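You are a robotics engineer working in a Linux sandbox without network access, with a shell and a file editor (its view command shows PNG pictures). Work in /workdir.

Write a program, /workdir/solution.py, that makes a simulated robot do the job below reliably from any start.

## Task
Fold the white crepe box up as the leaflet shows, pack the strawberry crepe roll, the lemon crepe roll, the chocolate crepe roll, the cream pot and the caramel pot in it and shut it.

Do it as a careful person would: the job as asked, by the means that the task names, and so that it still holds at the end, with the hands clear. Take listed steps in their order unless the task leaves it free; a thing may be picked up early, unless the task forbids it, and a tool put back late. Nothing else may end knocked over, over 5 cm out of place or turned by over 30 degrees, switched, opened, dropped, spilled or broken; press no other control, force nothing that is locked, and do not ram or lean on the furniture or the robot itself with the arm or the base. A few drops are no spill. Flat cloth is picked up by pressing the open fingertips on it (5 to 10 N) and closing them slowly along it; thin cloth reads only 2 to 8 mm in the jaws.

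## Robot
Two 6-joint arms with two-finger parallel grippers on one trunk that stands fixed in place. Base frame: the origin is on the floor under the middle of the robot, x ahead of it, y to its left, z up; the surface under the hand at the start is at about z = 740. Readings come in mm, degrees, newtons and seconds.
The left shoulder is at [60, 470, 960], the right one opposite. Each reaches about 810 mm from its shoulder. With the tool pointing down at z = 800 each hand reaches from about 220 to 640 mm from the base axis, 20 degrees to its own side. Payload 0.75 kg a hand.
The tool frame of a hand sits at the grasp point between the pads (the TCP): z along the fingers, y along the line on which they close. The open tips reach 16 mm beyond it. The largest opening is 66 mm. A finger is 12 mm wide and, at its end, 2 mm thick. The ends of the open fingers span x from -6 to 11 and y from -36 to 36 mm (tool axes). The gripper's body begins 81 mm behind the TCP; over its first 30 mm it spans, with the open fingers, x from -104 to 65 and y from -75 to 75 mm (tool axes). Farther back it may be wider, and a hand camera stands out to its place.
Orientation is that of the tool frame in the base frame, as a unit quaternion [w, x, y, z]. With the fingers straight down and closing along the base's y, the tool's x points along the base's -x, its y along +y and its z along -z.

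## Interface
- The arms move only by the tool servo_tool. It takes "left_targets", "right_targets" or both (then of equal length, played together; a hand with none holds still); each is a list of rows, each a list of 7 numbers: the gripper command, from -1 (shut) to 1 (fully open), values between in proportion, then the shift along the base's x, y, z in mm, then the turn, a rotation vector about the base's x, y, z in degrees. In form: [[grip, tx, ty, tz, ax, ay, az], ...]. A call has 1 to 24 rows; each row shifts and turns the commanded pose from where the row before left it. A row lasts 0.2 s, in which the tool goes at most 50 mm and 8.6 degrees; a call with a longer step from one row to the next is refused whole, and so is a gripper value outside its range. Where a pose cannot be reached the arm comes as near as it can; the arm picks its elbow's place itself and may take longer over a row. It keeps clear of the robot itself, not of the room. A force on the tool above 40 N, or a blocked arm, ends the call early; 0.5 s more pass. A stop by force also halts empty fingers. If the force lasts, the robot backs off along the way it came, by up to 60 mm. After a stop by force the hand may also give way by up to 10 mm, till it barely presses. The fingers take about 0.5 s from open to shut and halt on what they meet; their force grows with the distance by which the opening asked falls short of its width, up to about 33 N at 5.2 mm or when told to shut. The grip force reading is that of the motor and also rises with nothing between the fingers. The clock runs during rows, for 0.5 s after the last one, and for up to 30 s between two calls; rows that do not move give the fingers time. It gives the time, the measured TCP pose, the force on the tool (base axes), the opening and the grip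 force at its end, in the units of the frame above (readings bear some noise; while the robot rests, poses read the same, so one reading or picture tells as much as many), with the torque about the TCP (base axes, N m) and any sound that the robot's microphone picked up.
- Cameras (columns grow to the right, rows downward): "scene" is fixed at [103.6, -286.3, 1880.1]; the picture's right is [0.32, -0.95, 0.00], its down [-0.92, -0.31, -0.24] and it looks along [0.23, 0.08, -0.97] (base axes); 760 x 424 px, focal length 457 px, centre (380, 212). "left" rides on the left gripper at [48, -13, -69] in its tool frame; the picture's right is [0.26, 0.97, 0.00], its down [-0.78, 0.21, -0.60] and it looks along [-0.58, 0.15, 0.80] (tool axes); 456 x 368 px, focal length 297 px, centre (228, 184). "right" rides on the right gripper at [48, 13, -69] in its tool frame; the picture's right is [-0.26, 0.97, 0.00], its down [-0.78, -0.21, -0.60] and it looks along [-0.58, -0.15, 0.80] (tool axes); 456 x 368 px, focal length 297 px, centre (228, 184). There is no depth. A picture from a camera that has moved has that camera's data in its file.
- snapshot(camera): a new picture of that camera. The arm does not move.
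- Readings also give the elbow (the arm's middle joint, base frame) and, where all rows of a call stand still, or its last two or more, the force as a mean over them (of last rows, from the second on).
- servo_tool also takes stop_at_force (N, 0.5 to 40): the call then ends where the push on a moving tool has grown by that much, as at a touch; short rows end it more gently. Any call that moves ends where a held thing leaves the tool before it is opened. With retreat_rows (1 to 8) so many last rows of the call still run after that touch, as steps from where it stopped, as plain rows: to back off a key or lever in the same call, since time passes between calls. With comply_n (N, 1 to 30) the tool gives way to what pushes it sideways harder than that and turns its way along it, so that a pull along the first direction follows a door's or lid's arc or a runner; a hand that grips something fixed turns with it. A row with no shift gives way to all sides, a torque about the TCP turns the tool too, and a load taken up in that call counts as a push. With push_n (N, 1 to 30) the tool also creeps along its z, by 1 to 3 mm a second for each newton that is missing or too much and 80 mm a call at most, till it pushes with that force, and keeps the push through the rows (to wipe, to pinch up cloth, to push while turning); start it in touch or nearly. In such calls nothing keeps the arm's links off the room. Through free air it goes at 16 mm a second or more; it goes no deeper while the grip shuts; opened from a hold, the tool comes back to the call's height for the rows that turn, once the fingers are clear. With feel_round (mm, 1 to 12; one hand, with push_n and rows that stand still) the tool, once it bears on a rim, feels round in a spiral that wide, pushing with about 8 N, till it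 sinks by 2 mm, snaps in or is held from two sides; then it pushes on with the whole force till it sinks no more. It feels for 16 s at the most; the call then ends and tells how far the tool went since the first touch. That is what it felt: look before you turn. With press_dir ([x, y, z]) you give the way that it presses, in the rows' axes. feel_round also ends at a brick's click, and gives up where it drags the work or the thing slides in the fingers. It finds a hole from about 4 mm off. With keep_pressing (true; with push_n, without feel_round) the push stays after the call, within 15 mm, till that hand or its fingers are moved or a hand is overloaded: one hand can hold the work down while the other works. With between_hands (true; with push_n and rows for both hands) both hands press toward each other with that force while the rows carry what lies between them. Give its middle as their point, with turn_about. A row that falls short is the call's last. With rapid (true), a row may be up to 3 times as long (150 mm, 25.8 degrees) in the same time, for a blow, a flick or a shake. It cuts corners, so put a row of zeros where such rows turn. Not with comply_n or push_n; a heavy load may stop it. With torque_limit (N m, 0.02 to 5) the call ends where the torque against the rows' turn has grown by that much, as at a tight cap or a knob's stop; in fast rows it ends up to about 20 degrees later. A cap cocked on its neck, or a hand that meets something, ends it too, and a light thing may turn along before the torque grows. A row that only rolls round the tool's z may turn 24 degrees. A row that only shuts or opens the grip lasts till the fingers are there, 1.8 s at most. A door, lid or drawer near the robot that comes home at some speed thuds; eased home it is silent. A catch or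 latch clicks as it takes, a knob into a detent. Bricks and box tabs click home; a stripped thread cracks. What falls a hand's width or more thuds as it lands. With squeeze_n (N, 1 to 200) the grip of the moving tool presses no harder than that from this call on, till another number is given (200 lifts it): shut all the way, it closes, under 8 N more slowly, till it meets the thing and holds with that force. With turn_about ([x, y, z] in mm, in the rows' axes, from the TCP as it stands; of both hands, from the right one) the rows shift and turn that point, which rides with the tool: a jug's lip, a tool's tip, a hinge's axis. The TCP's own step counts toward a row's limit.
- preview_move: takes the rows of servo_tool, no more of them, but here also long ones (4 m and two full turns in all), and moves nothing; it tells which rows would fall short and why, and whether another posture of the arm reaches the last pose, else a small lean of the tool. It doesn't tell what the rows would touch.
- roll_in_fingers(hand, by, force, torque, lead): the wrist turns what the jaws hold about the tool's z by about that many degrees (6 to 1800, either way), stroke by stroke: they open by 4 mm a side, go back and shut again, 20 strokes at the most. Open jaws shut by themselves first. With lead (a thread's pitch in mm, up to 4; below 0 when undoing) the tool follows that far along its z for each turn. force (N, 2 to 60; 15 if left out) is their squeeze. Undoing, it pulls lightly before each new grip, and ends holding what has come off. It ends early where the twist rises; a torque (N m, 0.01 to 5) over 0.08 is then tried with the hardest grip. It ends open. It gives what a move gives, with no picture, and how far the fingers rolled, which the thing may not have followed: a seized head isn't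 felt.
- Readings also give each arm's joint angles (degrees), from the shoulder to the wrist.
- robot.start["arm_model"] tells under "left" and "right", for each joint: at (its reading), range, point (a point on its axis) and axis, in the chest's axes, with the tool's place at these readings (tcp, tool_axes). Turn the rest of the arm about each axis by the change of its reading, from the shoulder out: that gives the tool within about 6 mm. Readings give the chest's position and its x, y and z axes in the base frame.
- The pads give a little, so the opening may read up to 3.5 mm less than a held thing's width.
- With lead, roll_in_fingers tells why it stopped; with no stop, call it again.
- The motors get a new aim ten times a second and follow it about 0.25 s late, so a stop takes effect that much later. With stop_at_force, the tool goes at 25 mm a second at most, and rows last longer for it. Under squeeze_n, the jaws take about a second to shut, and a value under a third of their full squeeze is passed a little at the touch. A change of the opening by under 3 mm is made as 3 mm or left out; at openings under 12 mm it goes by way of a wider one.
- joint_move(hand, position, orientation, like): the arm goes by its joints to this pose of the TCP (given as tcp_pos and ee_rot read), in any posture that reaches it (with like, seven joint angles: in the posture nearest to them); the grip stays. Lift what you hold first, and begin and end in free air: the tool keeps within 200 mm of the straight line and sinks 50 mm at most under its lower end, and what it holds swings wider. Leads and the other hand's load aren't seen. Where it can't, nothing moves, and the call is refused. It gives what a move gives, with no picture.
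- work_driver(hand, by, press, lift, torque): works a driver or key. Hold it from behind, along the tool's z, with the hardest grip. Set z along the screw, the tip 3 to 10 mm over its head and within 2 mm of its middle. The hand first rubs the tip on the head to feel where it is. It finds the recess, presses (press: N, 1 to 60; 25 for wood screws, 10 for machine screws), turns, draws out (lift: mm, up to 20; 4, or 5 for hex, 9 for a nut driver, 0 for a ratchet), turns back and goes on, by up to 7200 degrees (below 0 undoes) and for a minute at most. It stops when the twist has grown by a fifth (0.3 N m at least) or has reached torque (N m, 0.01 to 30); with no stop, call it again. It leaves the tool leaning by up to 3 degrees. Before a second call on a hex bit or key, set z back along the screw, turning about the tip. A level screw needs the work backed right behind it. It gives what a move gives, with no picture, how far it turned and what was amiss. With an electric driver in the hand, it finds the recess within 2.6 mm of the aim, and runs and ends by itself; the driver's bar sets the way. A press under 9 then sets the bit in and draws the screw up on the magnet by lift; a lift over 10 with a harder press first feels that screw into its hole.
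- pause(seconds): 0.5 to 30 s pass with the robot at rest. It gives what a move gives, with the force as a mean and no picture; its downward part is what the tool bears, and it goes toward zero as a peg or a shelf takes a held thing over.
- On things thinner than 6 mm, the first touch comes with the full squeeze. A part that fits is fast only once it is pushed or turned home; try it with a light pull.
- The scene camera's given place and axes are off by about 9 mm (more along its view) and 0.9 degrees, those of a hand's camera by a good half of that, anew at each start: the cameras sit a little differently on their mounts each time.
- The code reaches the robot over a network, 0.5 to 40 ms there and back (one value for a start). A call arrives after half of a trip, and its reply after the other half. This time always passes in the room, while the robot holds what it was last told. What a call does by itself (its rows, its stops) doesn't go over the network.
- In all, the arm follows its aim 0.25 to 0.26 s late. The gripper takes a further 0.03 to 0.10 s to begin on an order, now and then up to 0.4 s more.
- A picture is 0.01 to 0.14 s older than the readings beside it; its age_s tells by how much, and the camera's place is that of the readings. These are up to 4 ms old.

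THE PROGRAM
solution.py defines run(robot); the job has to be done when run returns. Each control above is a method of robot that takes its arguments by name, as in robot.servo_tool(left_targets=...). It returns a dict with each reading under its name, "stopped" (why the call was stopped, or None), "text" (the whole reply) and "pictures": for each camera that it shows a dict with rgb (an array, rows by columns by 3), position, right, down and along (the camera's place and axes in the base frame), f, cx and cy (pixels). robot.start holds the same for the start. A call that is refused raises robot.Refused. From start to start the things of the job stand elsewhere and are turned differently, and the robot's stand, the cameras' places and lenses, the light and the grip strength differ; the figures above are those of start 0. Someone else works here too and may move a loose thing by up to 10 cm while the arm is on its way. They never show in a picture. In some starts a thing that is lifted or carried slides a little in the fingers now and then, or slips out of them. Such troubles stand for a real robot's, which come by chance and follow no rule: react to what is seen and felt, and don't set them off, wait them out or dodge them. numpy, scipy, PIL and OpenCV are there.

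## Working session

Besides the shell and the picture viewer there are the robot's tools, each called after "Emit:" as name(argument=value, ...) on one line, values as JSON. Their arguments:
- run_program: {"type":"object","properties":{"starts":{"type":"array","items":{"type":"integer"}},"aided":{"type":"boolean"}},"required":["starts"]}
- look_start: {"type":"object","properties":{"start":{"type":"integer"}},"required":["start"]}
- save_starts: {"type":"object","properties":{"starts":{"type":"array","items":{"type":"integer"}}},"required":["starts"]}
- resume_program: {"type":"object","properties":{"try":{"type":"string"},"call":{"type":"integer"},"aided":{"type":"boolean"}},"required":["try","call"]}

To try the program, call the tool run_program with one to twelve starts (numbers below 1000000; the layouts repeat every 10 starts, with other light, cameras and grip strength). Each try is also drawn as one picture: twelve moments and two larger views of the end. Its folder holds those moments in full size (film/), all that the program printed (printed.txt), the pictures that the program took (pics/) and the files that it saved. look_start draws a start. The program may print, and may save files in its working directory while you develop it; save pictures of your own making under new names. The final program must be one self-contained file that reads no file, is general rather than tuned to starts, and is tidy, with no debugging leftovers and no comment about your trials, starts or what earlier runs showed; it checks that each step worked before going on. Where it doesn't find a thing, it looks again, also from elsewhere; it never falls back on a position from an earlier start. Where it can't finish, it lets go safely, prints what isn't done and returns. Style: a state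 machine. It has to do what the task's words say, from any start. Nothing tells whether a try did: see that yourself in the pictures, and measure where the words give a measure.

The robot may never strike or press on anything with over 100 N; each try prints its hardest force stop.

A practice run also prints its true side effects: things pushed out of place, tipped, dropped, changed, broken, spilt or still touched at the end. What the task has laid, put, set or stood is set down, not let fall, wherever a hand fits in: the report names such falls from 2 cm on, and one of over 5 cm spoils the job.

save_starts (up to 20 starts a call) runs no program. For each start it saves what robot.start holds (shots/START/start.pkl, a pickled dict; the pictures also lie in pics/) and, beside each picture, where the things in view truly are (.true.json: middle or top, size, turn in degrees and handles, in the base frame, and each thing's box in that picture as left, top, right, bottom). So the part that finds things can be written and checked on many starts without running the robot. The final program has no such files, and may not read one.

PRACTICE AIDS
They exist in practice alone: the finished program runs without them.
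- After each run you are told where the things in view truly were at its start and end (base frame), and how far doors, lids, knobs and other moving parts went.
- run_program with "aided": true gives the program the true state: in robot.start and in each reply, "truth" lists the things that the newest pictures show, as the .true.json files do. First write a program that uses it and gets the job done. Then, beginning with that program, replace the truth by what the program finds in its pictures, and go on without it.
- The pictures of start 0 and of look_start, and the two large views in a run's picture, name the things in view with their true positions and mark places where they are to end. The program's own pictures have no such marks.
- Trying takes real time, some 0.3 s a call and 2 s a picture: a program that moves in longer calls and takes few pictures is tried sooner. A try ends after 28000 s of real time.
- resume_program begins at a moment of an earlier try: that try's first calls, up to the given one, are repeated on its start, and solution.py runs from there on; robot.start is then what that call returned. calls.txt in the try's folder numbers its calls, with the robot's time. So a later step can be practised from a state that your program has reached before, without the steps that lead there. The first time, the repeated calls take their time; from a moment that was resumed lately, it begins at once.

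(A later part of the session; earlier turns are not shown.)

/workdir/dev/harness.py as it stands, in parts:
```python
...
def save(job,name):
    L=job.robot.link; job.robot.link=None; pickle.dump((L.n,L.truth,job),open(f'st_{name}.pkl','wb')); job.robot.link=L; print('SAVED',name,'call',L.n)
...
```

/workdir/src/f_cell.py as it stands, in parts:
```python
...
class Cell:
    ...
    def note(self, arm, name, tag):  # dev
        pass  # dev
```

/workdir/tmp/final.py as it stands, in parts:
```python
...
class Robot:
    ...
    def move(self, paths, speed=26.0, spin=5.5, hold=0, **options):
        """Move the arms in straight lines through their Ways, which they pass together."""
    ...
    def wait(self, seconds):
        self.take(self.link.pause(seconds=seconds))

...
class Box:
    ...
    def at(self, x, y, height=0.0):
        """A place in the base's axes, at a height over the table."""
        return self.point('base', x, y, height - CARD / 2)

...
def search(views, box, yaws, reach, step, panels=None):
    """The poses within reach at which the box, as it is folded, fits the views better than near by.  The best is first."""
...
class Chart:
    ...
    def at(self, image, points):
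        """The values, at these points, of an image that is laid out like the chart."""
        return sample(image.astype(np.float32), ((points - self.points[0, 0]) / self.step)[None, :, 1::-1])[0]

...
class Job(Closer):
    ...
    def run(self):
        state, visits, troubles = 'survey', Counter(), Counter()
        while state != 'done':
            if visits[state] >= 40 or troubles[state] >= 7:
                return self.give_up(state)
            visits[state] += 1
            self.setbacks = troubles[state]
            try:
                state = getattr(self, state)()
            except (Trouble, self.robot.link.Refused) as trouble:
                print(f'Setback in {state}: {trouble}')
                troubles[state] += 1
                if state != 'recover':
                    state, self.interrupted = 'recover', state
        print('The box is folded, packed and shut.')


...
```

```bash
cd /workdir && python3 - <<'E'
from PIL import Image
import glob
fs=['runs/129_start413/look_0751.jpg','runs/129_start413/look_0768.jpg','runs/129_start413/look_0784.jpg']
ims=[Image.open(f) for f in fs]
print([i.size for i in ims])
W=max(i.size[0] for i in ims); H=sum(i.size[1] for i in ims)
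s=Image.new('RGB',(W,H)); y=0
for i in ims: s.paste(i,(0,y)); y+=i.size[1]
s.thumbnail((1500,1700)); s.save('tmp/sh.png')
E
sed -n 14,40p runs/129_start413/log.txt | cut -c1-230; ls runs/129_start413/pics | head -12
```

```text
[(760, 424), (1520, 424), (760, 424)]
       box [405.0, -1.0, 744.0] 1 180.0 L [403.7  81.3 795.8] [-5.   6.3 22. ] [  6.6  -8.2 -26.8]
[778] lifted 74 r at [ 312.2 -157.4  915.8] err [ 1.3 -1.1 -0.5] F [ -7.  -12.2  -3. ] ex [1.2 3.1 2.7] op 2.3 back=0.0 lid=47.3 flap=70.5 wN=95.7 wF=nan beN=80.1 beF=83.0
       box [405.0, -1.0, 746.0] 3 180.0 L [404.6  81.8 795.8] [-6.5  5.7 20.9] [  7.8 -10.  -27.6]
[782] let go r at [ 314.2 -280.6  915.1] err [-1.2  1.6 -0. ] F [ 1.3  0.6 -4.4] ex [-1.5 -2.7  5.2] op 40.6 back=0.0 lid=13.1 flap=70.5 wN=93.8 wF=nan beN=80.1 beF=83.0
       box [405.0, -1.0, 741.0] 0 180.0 L [404.3  79.8 795.8] [-2.6  2.7 19.5] [  7.1  -8.3 -24.7]
[784 t1124] look s0.90 box [405.8  -1.3  -0.8] [405.0, -1.0, 741.0] 180.0  front=92/90 rim=85/85 inner=94/94 back=1/5 lid=18/13 flap=70/70 sN=87/89 feN=89/90 beN=81/81 wN=95/94 sF=89/89 feF=88/90 beF=86/84 wF=88/nan
== lid_up call 784 t 1124 cpu 4
== lid_over call 784 t 1124 cpu 4
[789] under r at [ 381.2 -346.3  784.1] err [-0.1 -1.2 -1. ] F [ 3.2 -0.4  2.7] ex [-1.7  0.3  1.3] op 0.0 back=4.9 lid=13.1 flap=70.5 wN=93.8 wF=nan beN=80.9 beF=83.8
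       box [405.0, -1.0, 741.0] 0 179.0 L [404.6  79.2 795.9] [-3.6  1.6 18.7] [  6.8  -7.8 -24.1]
[791] half r at [ 383.8 -232.4  904.7] err [ 1.1 -2.2 -0.4] F [-6.1 -2.4  0.9] ex [-1.5  0.6 -2.3] op 0.0 back=4.9 lid=41.2 flap=70.4 wN=93.8 wF=89.1 beN=80.9 beF=83.8
       box [405.0, -1.0, 741.0] 0 179.0 L [404.6  79.2 795.9] [-2.5  2.3 19.4] [  6.8  -7.8 -24.1]
[793] pushed 95 r at [ 386.8 -129.3  851.9] err [ 2.7 -3.5  1.3] F [-5.4 -5.8  3.1] ex [ 0.9  3.3 -6.3] op 0.0 back=25.8 lid=83.2 flap=70.4 wN=93.8 wF=89.1 beN=84.5 beF=83.8
       box [405.0, -1.0, 741.0] 0 179.0 L [404.7  79.1 795.9] [-2.8  1.4 19.9] [  6.8  -7.8 -24. ]
[795] half r at [ 405.5 -111.3  853.5] err [ 21.  -15.9   4.3] F [-3.1 -9.5  6. ] ex [-5.4  5.1 -6.4] op 0.0 back=39.6 lid=78.6 flap=70.4 wN=95.5 wF=93.2 beN=84.5 beF=83.8
       box [405.0, -1.0, 741.0] 0 179.0 L [404.7  79.2 795.9] [-3.2  2.  19.5] [  6.9  -7.9 -24.1]
[797] pushed 135 r at [392.4 -73.3 841.7] err [ 7.5 -4.7  2.6] F [-5.2 -6.7  2.5] ex [-3.   0.1 -5.2] op 0.0 back=50.7 lid=90.7 flap=70.3 wN=105.7 wF=99.8 beN=84.5 beF=83.8
       box [405.0, -1.0, 741.0] 0 179.0 L [404.7  79.2 795.9] [-1.7  1.3 19. ] [  6.9  -7.9 -24.1]
[799] half r at [391.7 -65.8 835.3] err [ 6.7 -4.3  1.8] F [-5.  -7.2  2.7] ex [-1.8  1.4 -7.1] op 0.0 back=52.5 lid=94.9 flap=70.3 wN=104.9 wF=99.8 beN=164.6 beF=83.8
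       box [405.0, -1.0, 741.0] 0 179.0 L [404.7  79.1 795.9] [-2.   1.4 19.5] [  6.8  -7.8 -24. ]
[801] pushed 150 r at [391.  -60.9 829.3] err [ 6.  -4.   2.2] F [-5.3 -7.   3.5] ex [-4.2 -2.3 -3.6] op 0.0 back=53.1 lid=99.3 flap=70.3 wN=104.2 wF=99.8 beN=167.0 beF=83.8
       box [405.0, -1.0, 741.0] 0 179.0 L [404.7  79.1 795.9] [-2.5  2.1 19.1] [  6.8  -7.8 -24. ]
[806] over l at [406.6  85.5 916.6] err [-0.3  0.7 -1.2] F [-6.6  6.1 -3.2] ex [-0.2  0.2  2.2] op 58.1 back=52.6 lid=100.2 flap=70.3 wN=104.0 wF=97.9 beN=167.4 beF=172.0
       box [404.0, 0.0, 741.0] 0 179.0 L [406.6  85.5 916.6] [-6.6  6.1 -3.2] [-0.2  0.2  2.2]
[808] on l at [406.9  83.7 845.8] err [ 0.  -1.1  3. ] F [-0.7 -1.   3.7] ex [ 3.6 -3.9 -7.3] op 57.7 back=45.7 lid=110.1 flap=71.5 wN=103.8 wF=99.2 beN=169.3 beF=172.0
       box [404.0, 0.0, 741.0] 0 179.0 L [406.9  83.7 845.8] [-0.7 -1.   3.7] [ 3.6 -3.9 -7.3]
[813] behind r at [ 389.4 -144.4  765.5] err [ 5.4 -7.   0.4] F [-5.6 -7.7  6.1] ex [-6.2 -2.4  4.1] op 61.6 back=42.0 lid=112.9 flap=81.6 wN=103.8 wF=99.2 beN=169.6 beF=172.0
804_scene.json
804_scene.png
805_scene.json
805_scene.png
806_scene.json
806_scene.png
807_scene.json
807_scene.png
809_right.json
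809_right.png
811_right.json
811_right.png
```

View /workdir/tmp/sh.png

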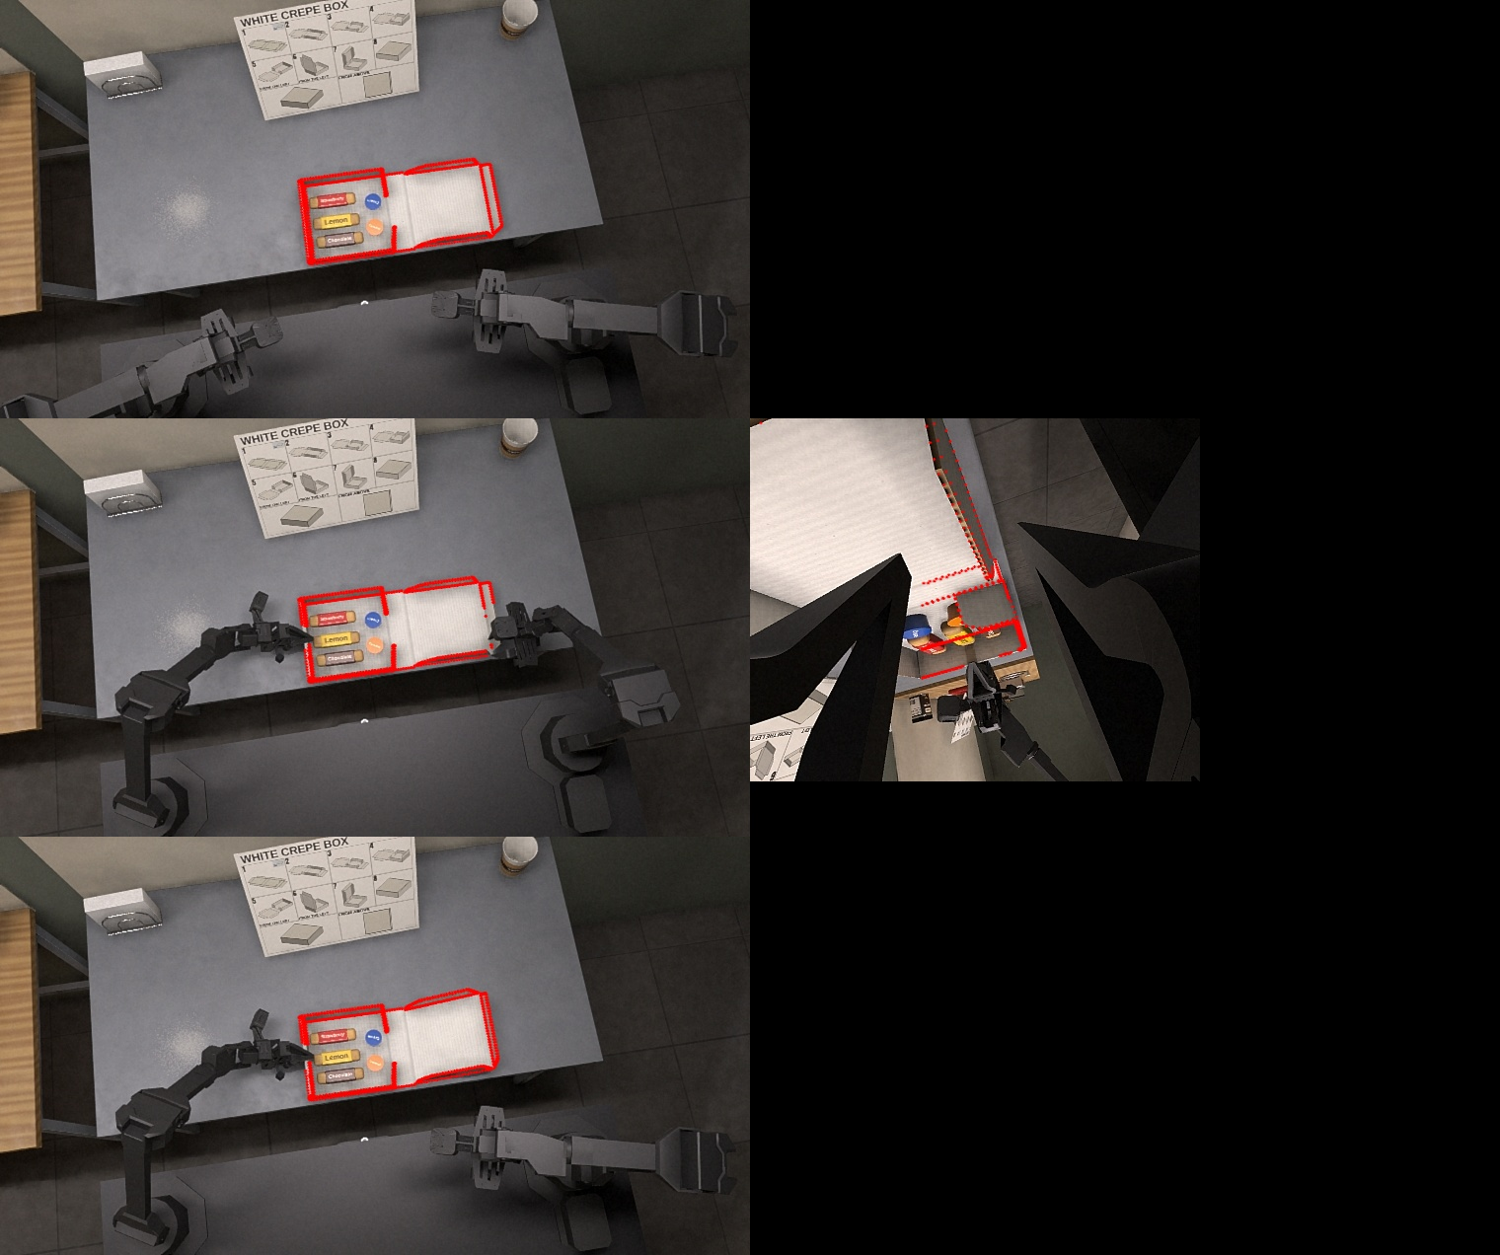

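```bash
cd /workdir && for f in $(grep -l "let go" runs/*/log.txt 2>/dev/null | xargs -r ls -t | head -40); do echo -n "$f "; grep -E "lifted 74.*back" $f | head -1 | grep -oE "lid=.*" | tr '\n' ' '; grep -E "pushed 95.*back" $f | head -1 | grep -oE "(back|lid|beN|beF)=[0-9.na-]*" | tr '\n' ' '; echo; done; grep -n "def fold_ears" -A48 src/*.py | cut -d- -f3- | cut -c1-140
```

```text
runs/129_start413/log.txt lid=47.3 flap=70.5 wN=95.7 wF=nan beN=80.1 beF=83.0 back=25.8 lid=83.2 beN=84.5 beF=83.8 
runs/119_start48/log.txt lid=16.8 flap=67.3 wN=91.5 wF=95.5 back=74.7 lid=14.0 
runs/119_start41/log.txt lid=23.6 flap=66.1 wN=95.3 wF=97.2 back=68.6 lid=21.5 
runs/119_start36/log.txt lid=20.5 flap=65.1 wN=93.9 wF=97.6 back=71.3 lid=17.1 
runs/119_start44/log.txt lid=24.0 flap=65.6 wN=92.0 wF=88.6 back=69.5 lid=23.0 
runs/119_start45/log.txt lid=28.2 flap=65.0 wN=89.6 wF=94.2 back=66.1 lid=26.1 
runs/119_start47/log.txt lid=19.4 flap=66.8 wN=94.8 wF=95.5 back=71.8 lid=18.2 
runs/119_start30/log.txt lid=20.3 flap=65.3 wN=91.9 wF=92.1 back=72.7 lid=17.0 
runs/119_start49/log.txt lid=30.1 flap=68.0 wN=99.0 wF=96.4 back=66.3 lid=27.4 
runs/119_start24/log.txt lid=27.3 flap=65.3 wN=92.1 wF=101.8 back=68.5 lid=24.9 
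runs/119_start43/log.txt lid=22.8 flap=68.5 wN=95.6 wF=96.4 back=70.5 lid=19.2 
runs/119_start42/log.txt lid=24.0 flap=65.1 wN=90.0 wF=95.9 back=69.1 lid=21.1 
runs/110_start5/log.txt lid=18.0 flap=64.5 wN=91.7 wF=93.4 back=73.2 lid=14.5 
runs/110_start30/log.txt lid=20.3 flap=61.2 wN=93.7 wF=94.1 back=69.9 lid=17.2 
runs/110_start12/log.txt lid=27.7 flap=64.4 wN=88.9 wF=94.0 back=65.9 lid=25.4 
runs/110_start6/log.txt lid=17.3 flap=69.7 wN=91.7 wF=95.0 back=74.2 lid=13.7 
runs/110_start7/log.txt lid=18.9 flap=64.7 wN=93.2 wF=95.2 back=71.8 lid=17.0 
runs/110_start19/log.txt lid=24.5 flap=65.2 wN=98.0 wF=97.3 back=69.5 lid=21.1 
runs/110_start27/log.txt lid=17.1 flap=65.6 wN=94.5 wF=95.2 back=71.0 lid=14.9 
runs/110_start1/log.txt lid=21.9 flap=65.9 wN=91.0 wF=90.2 back=70.7 lid=19.2 
runs/110_start38/log.txt lid=20.6 flap=63.0 wN=94.0 wF=98.7 back=70.7 lid=17.7 
runs/108_start30/log.txt lid=14.8 flap=64.8 wN=92.7 wF=97.5 back=67.7 lid=12.3 
runs/108_start3/log.txt lid=25.1 flap=66.3 wN=90.6 wF=90.0 back=68.9 lid=21.6 
runs/108_start16/log.txt lid=19.2 flap=67.7 wN=93.1 wF=94.8 back=73.0 lid=15.5 
runs/108_start15/log.txt lid=22.6 flap=63.5 wN=95.5 wF=93.4 back=69.2 lid=19.7 
runs/108_start4/log.txt lid=38.6 flap=64.6 wN=91.7 wF=91.9 back=60.5 lid=38.1 
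runs/108_start8/log.txt lid=25.8 flap=64.6 wN=96.2 wF=102.4 back=68.8 lid=23.3 
runs/108_start9/log.txt lid=21.3 flap=64.1 wN=93.7 wF=89.6 back=66.7 lid=18.4 
runs/108_start2/log.txt lid=25.1 flap=69.5 wN=94.9 wF=95.4 back=68.6 lid=23.0 
runs/108_start0/log.txt lid=23.0 flap=64.3 wN=91.7 wF=88.1 back=69.2 lid=20.1 
runs/098_start3/log.txt lid=25.2 flap=65.9 wN=92.2 wF=95.7 
runs/087_start3/log.txt back=66.7 lid=26.8 
src/g_fold.py:189:    def fold_ears(self, side, bend=160):
        """Take both ears of a side wall by their faces and bend each well in, while the other holds the box."""
        robot, ears = self.robot, {self.left: ('front ear', side), self.right: ('back ear', side)}
        starts, tilt = {arm: self.box[name] for arm, name in ears.items()}, 15 if side == NEAR else 2

        def at(arm, angle, height=0.0, grip=None):
            box = self.box.folded({('side', side): 90})
            hinge = box.hinge(ears[arm], angle)
            axes = tool_axes(hinge.out * sin(tilt) - EZ * cos(tilt), side * np.cross(hinge.out, EZ))
            return way(hinge.origin + hinge.out * 45 + EZ * (8 + height), axes, grip=grip)

        robot.swing({arm: at(arm, starts[arm], 60, 50) for arm in ears})
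        self.look(*ears)
        robot.move({arm: at(arm, starts[arm]) for arm in ears}, speed=15)
        robot.settle(*ears)
        self.unsure = [between(name, 0, 104) for name in ears.values()]
        robot.move({arm: at(arm, starts[arm], grip=0) for arm in ears}, hold=3, squeeze_n=200)
        for arm, name in ears.items():
            robot.move({arm: [at(arm, angle) for angle in np.linspace(starts[arm], bend, 21)[1:]]}, spin=8, hold=4)
            self.note(arm, name, 'bent')
            robot.move({arm: [at(arm, angle) for angle in np.linspace(bend, 86, 11)[1:]]}, spin=8)
        robot.move({arm: at(arm, 86, grip=30) for arm in ears}, hold=2)
        robot.move({arm: at(arm, 86, 65) for arm in ears}, speed=18)
        self.look(*ears)

    def hold_base(self):
        """Pin the base down with the right hand's fingertips.  Gives the Way that keeps it so."""
        arm, up = self.right, self.box.axes
        axes = up @ leaning(arm, 0, 33, EY)
        at = lambda height: way(self.box.at(LANE, -20, CARD + height), axes, grip=0)
        self.robot.swing({arm: at(90)})
        self.robot.move({arm: at(9)}, speed=15)
        self.robot.settle(arm)
        self.bear_down(arm, at(-1))
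        arm.aim, arm.sense = arm.read + arm.offset, np.zeros(6)
        return arm.aimed()

    def with_brace(self, pin, force, path, **options):
        """Move the left hand, while the right one keeps the box from sliding with it."""
        outward = self.box.axes[:, 1]
        braces = [pin._replace(push=-force * EZ - .7 * outward * (step.push @ outward)) for step in path]
        self.robot.move({self.left: path, self.right: braces}, **options)

    def roll_front(self, pin):
        """Get a left fingertip under the front wall and stand the wall up against the ears."""
        robot, box, arm = self.robot, self.box, self.left
        outward = box.axes[:, 1]

        def along(angle):
```

```bash
cd /workdir && python3 - <<'E'
import glob,re,os
fs=sorted([f for f in glob.glob('runs/1[01]*/log.txt')+glob.glob('runs/129*/log.txt') if 'let go' in open(f).read()])
rows=[]
for f in fs:
    L=open(f).read().split('\n')
    k=[i for i,l in enumerate(L) if 'lifted 74' in l]
    if not k: continue
    k=k[0]; lid=re.search(r'lid=([-\d.]+)',L[k]).group(1)
    looks=[l for l in L[:k] if ' look ' in l and 'beN' in l]
    if not looks: continue
    g=lambda n:re.search(n+r'=(\S+)',looks[-1]).group(1)
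    rows.append((float(lid),f.split('/')[1],g('beN'),g('beF'),g('sN'),g('sF')))
for r in sorted(rows): print(r)
E
grep -n "def lasting" -A5 src/*.py; grep -h "bent" runs/119_start4[1-5]/log.txt | grep -E "be[NF]" | cut -c1-170 | head
```

```text
(14.8, '108_start30', '87/84', '84/84', '87/89', '90/89')
(16.8, '119_start48', '78/82', '81/83', '88/89', '88/89')
(17.1, '110_start27', '82/85', '82/82', '85/89', '88/89')
(17.3, '110_start6', '83/83', '83/83', '86/89', '90/89')
(18.0, '110_start5', '81/83', '80/82', '87/89', '90/89')
(18.9, '110_start7', '86/84', '83/83', '87/89', '90/89')
(19.2, '108_start16', '81/83', '83/84', '86/89', '90/89')
(19.4, '119_start47', '83/83', '83/83', '85/89', '89/89')
(20.3, '110_start30', '87/83', '82/83', '86/89', '90/89')
(20.3, '119_start30', '89/86', '83/83', '86/89', '90/89')
(20.5, '119_start36', '86/83', '83/84', '85/89', '89/89')
(20.6, '110_start38', '83/83', '83/84', '87/89', '89/89')
(21.3, '108_start9', '81/82', '82/83', '87/89', '89/89')
(21.9, '110_start1', '87/83', '82/82', '86/89', '90/89')
(22.6, '108_start15', '83/82', '84/83', '84/89', '90/89')
(22.8, '119_start43', '78/82', '82/83', '86/89', '91/89')
(23.0, '108_start0', '81/84', '82/84', '86/89', '90/89')
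(23.6, '119_start41', '85/83', '84/83', '88/89', '90/89')
(24.0, '119_start42', '84/82', '84/83', '85/89', '90/89')
(24.0, '119_start44', '85/84', '83/83', '88/89', '90/89')
(24.5, '110_start19', '87/83', '82/83', '84/89', '90/89')
(25.1, '108_start2', '82/83', '83/83', '87/89', '89/89')
(25.1, '108_start3', '86/82', '83/82', '88/89', '88/89')
(25.8, '108_start8', '85/83', '84/83', '87/89', '89/89')
(27.3, '119_start24', '81/81', '83/83', '87/89', '90/89')
(27.7, '110_start12', '85/83', '83/83', '87/89', '89/89')
(28.2, '119_start45', '83/82', '84/82', '85/89', '89/89')
(30.1, '119_start49', '79/81', '82/83', '86/89', '89/89')
(38.6, '108_start4', '83/82', '84/83', '89/89', '89/89')
(47.3, '129_start413', '81/80', '86/83', '87/89', '89/89')
src/g_fold.py:3:def lasting(bend):
src/g_fold.py-4-    """The fold that a fresh crease keeps after it has been bent this far."""
src/g_fold.py-5-    return max(0.0, .58 * (bend - 15.5))
src/g_fold.py-6-
src/g_fold.py-7-
src/g_fold.py-8-def spring(bend, kept=0.0):
[324] bent r at [283.5 -55.  775.9] err [ 1.2 -3.9 -0.7] F [ 1.3  1.5 -1.9] ex [ 2.1  5.9 -3.5] op 1.9 beN=157.3
[341] bent r at [454.1 -51.3 778. ] err [-1.6  2.5  1.5] F [-10.4  -9.5  -0.1] ex [ 3.6  2.7 -4.1] op 1.9 beF=158.4
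[310] bent r at [286.3 -51.6 776.4] err [ 2.4 -1.4 -0.1] F [ 3.3  4.5 -3. ] ex [-3.  -4.   5.3] op 2.0 beN=155.8
[327] bent r at [452.2 -49.4 778.1] err [-2.6  3.1  1.6] F [-12.3 -10.5   1.5] ex [-4.7 -6.   5.6] op 2.0 beF=158.8
[347] bent r at [290.6 -55.1 775.7] err [ 4.6 -4.  -0.8] F [ 3.5  5.3 -0.6] ex [-3.7 -3.3  6. ] op 1.9 beN=155.1
[364] bent r at [455.7 -52.2 776.3] err [-3.5  2.7 -0.2] F [-12.  -12.1   0.5] ex [-2.2 -3.7  4.8] op 1.9 beF=158.2
[366] bent r at [284.3 -52.  776. ] err [ 0.9 -2.4 -0.5] F [ 3.4  6.9 -6.3] ex [-4.  -6.5  9.1] op 1.8 beN=155.8
[383] bent r at [450.  -43.  776.7] err [-4.   4.1  0.2] F [-11.8 -10.1   0.1] ex [-0.6 -2.3  1.5] op 1.8 beF=158.2
[356] bent r at [287.8 -50.6 776.9] err [ 3.2 -2.   0.4] F [ 2.8  5.9 -6.4] ex [-6.2 -8.8  8.4] op 1.8 beN=155.9
[373] bent r at [452.2 -49.2 777.3] err [-4.   3.2  0.8] F [-11.8 -10.1   1.2] ex [ -8.3 -10.3  12.4] op 1.8 beF=157.3
```

```bash
cd /workdir && grep -n "def crease" -A32 src/g_fold.py | cut -c1-150; grep -n "def hem" -A30 src/g_fold.py | grep -nE "hold|wait|\"\"\""; grep -nE "sF=|sN=|inner=" runs/119_start42/log.txt | grep -v look | sed -n 1,26p | cut -c1-24,95-190; grep -E "be[NF]=" runs/119_start42/log.txt | head -4 | cut -c1-220; grep -n "    def move" -A42 src/*.py | grep -E "hold" | cut -c1-170
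```

```text
113:    def crease(self, arm, name, along, bend, seconds):
114-        """Take a raised panel by its faces, bend it well over and hold it there."""
115-        robot, start = self.robot, self.box[name]
116-        press = -EZ * (.6 if name == 'inner' else 1)
117-        depth = min(self.box.lip(name, start)[2] - TABLE - 2, self.box.lip(name, 90)[2] - TABLE - 22)
118-
119-        def at(flip, angle, height=0.0, wide=0.0, grip=None, push=None):
120-            flat = self.box.hinge(name, 0)
121-            axes = turn(flat.axis * max(0, angle - 90)) @ tool_axes(-flat.up, flat.out * flip)
122-            edge = self.box.lip(name, angle) + flat.axis * along + flat.up * height
123-            slant = min(angle, 90)
124-            opening = (depth * cos(slant) + CARD) / sin(slant)
125-            return way(edge, axes, finger_tip(flip, opening) - EZ * depth, opening + wide if grip is None else grip, push)
126-
127-        flip = self.flip_for(arm, lambda flip: [at(flip, start), at(flip, bend), at(flip, start, 90)])
128-        robot.swing({arm: at(flip, start, 85, 16)})
129-        self.look(arm)
130-        robot.move({arm: at(flip, start, 25, 16)}, speed=15)
131-        robot.settle(arm)
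132-        robot.move({arm: at(flip, start, 1, 16)}, speed=6)
133-        half, self.unsure = max(start, 45), [between(name, start - 8, 105)]
134-        upright = lambda *angles: [at(flip, angle, 0, -7, push=8 * press) for angle in np.linspace(*angles)]
135-        over = np.linspace(90, bend, 13)
136-        with suppress(Trouble):
137-            robot.move({arm: upright(start, half, 5)}, squeeze_n=18)
138-            robot.move({arm: upright(half, 90, 9)}, hold=1, squeeze_n=200)
139-            self.note(arm, name, 'closed')
140-            robot.move({arm: [at(flip, angle, grip=0, push=np.interp(angle, (90, bend), (8, 15)) * press) for angle in over[1:]]})
141-            self.note(arm, name, 'bent')
142-            robot.wait(seconds)
143-            self.note(arm, name, 'held')
144-            if arm.opening > .8:
145-                self.unsure = [between(name, 58 if name == 'inner' else 74, 92)]
2:152-        """Fold a raised panel nearly flat: one fingertip holds the card inside it, the other finger closes over it."""
30:[123] landed 743.2 74  0.   -0.7 -21.3] op 65.5 sF=0.2
31:[124] squeezed 743.2  [ -7.6   2.5 -14.2] op 62.7 sF=0.8
32:[126] squeezed 743.3  ex [ -6.3   1.8 -14. ] op 56.7 sF=0.9
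33:[127] rolled l at [48.9 -26.5] op 49.7 sF=51.5
37:[137] landed 743.1 74x [  6.   -3.9 -24.9] op 65.8 sF=23.4
38:[138] squeezed 743.2  ex [ -1.4  -0.7 -20.5] op 60.8 sF=24.1
39:[139] rolled l at [47-26.3] op 47.1 sF=83.3
46:[156] closed l at [45 -8.4] op 2.1 sF=83.9
47:[157] bent l at [436.2.1] op 2.3 sF=135.5
48:[158] held l at [435.5.1] op 2.2 sF=136.8
56:[189] landed 742.8 74  2.6  -3.7 -26.4] op 65.0 sN=0.6
57:[190] squeezed 742.8  ex [  4.4  -3.8 -28.2] op 59.0 sN=0.8
58:[192] squeezed 742.8  ex [  5.7  -4.7 -27.9] op 55.1 sN=1.4
62:[203] landed 743.0 74x [  3.5  -4.9 -21. ] op 65.1 sN=15.4
63:[204] squeezed 743.0  ex [  6.3  -6.7 -29.9] op 57.1 sN=15.6
64:[205] rolled l at [29 -3.7 -22.3] op 48.8 sN=66.1
69:[221] closed l at [31 -8.6] op 7.4 sN=74.3
70:[222] bent l at [339.] op 2.3 sN=137.2
71:[223] held l at [339.0.7] op 2.1 sN=139.3
75:[239] landed 742.8 74x [  2.   -0.8 -27.5] op 61.6 inner=-0.0
76:[240] squeezed 743.0  ex [  1.4  -3.  -26.4] op 55.2 inner=0.0
77:[242] squeezed 743.1  [  1.4  -3.7 -25.1] op 51.4 inner=0.3
78:[243] rolled l at [40-23.5] op 48.0 inner=46.5
82:[255] landed 743.3 74x [  5.6  -2.5 -23.2] op 59.4 inner=20.3
83:[256] squeezed 743.1  ex [  6.1  -4.7 -27.6] op 50.4 inner=20.5
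84:[257] rolled l at [40.9 -25.2] op 45.2 inner=67.1
[163 t250] look s0.96 l0.98 box [359.5 131.1   2.6] [363.0, -133.0, 742.0] -3.0  sF=81/81 feF=-0/-1 beF=0/-1
[165 t254] look s0.96 box [359.1 130.6   2.5] [363.0, -133.0, 742.0] -3.0  sF=81/81 feF=-0/-1 beF=0/-1
[168 t258] look s0.96 l0.90 box [359.3 130.8   2.5] [363.0, -133.0, 742.0] -3.0  sF=81/81 feF=-0/-1 beF=0/-1
[178 t268] look s0.97 l0.97 r0.94 box [405.5 124.7  -1.7] [409.0, -127.0, 742.0] 2.0  sF=81/81 feF=-0/-1 beF=0/-1
src/b_arm.py:253:    def move(self, paths, speed=26.0, spin=5.5, hold=0, **options):
src/b_arm.py-268-        self.play({arm: path + path[-1:] * hold for arm, path in steps.items()}, **options)
```

```bash
cd /workdir && cp -r src old/src129 && python3 - <<'E'
p='src/g_fold.py'; s=open(p).read()
a="""            self.note(arm, name, 'bent')
            robot.move({arm: [at(arm, angle) for angle in np.linspace(bend, 86, 11)[1:]]}, spin=8)
"""
b="""            if arm is self.right:
                robot.wait(5)  # a back ear that springs out over the back wall would keep that wall from rising
            self.note(arm, name, 'bent')
            robot.move({arm: [at(arm, angle) for angle in np.linspace(bend, 86, 11)[1:]]}, spin=8)
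"""
assert s.count(a)==1; open(p,'w').write(s.replace(a,b))
p='src/j_job.py'; s=open(p).read()
a="troubles[state] >= 7:"; assert s.count(a)==1
open(p,'w').write(s.replace(a,"troubles[state] >= (12 if state == 'packing' else 7):"))
E
grep -n "setbacks" src/*.py | cut -c1-170; grep -n "def wait" -A4 src/b_arm.py; python3 dev/build.py && cp tmp/final.py solution.py && cp tmp/final.py old/final130.py && diff old/final127.py solution.py; grep -nE "open\(|pickle|truth|import" solution.py
```

```text
src/f_cell.py:45:        self.setbacks = 0       # how often the present state has gone wrong
src/f_cell.py:86:        views = [scene] + (self.look_round() if self.setbacks else [])
src/f_cell.py:162:        place = self.box.pose[:3] + vec(30 * (self.setbacks % 3) - 110, 190, 200)
src/f_pack.py:59:        above = vec(np.clip(x - 110, 240, 450), y + (40 + 15 * self.setbacks) * arm.side, TABLE + 220)
src/f_pack.py:61:        self.robot.swing({arm: Way(above, leaning(arm, 0, 10 + 4 * self.setbacks, EY), OPEN)})
src/f_pack.py:280:        goal, within = self.work_pose(name), max(9, within - 6 * self.setbacks)
src/j_job.py:150:            self.setbacks = troubles[state]
298:    def wait(self, seconds):
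299-        self.take(self.link.pause(seconds=seconds))
300-
301-    def picture(self, camera):
302-        """A new picture, as (pixels, focal length, centre, camera place, camera axes)."""
unused: []
2147 lines; longest 130 ; over 130: 0
1048c1048
<         scene, self.box = self.view('scene'), Box(430, 0)
---
>         scene, yaws, blanks = self.view('scene'), [*range(-48, 49, 3), *range(132, 229, 3)], []
1050,1052c1050,1055
<         self.box.pose = search(views, self.box, [*range(-48, 49, 3), *range(132, 229, 3)], 230, 9)[0]
<         self.box.pose = search([scene], self.box, self.box.pose[5] + np.arange(-4, 5, 2), 60, 4)[0]
<         fit([scene], self.box, [free_pose(self.box, 20)], (8, 5, 3))
---
>         for x, y, *_, yaw in search(views, Box(430, 0), yaws, 230, 9)[:1 if views[1:] else 4]:
>             box = Box(x, y)
>             box.pose = search([scene], box, yaw + np.arange(-4, 5, 2), 60, 4)[0]
>             fit([scene], box, [free_pose(box, 20)], (8, 5, 3))
>             blanks.append(box)
>         self.box = max(blanks, key=lambda box: merit([scene], box))
1742a1746,1747
>             if arm is self.right:
>                 robot.wait(5)  # a back ear that springs out over the back wall would keep that wall from rising
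2008a2014,2015
>         if cos(self.box.pose[5]) < 0:
>             raise Trouble('the pictures do not agree on which way the flat box lies')
2124c2131
<             if visits[state] >= 40 or troubles[state] >= 7:
---
>             if visits[state] >= 40 or troubles[state] >= (12 if state == 'packing' else 7):
6:import re
7:from collections import Counter, namedtuple
8:from contextlib import suppress
9:from copy import copy
10:from functools import partial
11:from itertools import product
13:import cv2
14:import numpy as np
15:from scipy import ndimage
16:from scipy.spatial import ConvexHull
17:from scipy.spatial.transform import Rotation
```

```bash
cd /workdir && sed -i 's/self.setbacks = troubles\[state\]/self.setbacks = min(troubles[state], 6)/' src/j_job.py && python3 dev/build.py && cp tmp/final.py solution.py && cp tmp/final.py old/final130.py && python3 -c "import ast;ast.parse(open('solution.py').read())" && tail -28 solution.py
```

```text
unused: []
2147 lines; longest 130 ; over 130: 0
        return self.interrupted

    def give_up(self, state):
        with suppress(Trouble):
            self.let_go()
            self.park()
        first = list(STATES).index(self.interrupted if state == 'recover' else state)
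        print('Not done:', '; '.join(list(STATES.values())[first:]) + '.')

    def run(self):
        state, visits, troubles = 'survey', Counter(), Counter()
        while state != 'done':
            if visits[state] >= 40 or troubles[state] >= (12 if state == 'packing' else 7):
                return self.give_up(state)
            visits[state] += 1
            self.setbacks = min(troubles[state], 6)
            try:
                state = getattr(self, state)()
            except (Trouble, self.robot.link.Refused) as trouble:
                print(f'Setback in {state}: {trouble}')
                troubles[state] += 1
                if state != 'recover':
                    state, self.interrupted = 'recover', state
        print('The box is folded, packed and shut.')


def run(robot):
    Job(robot).run()
```

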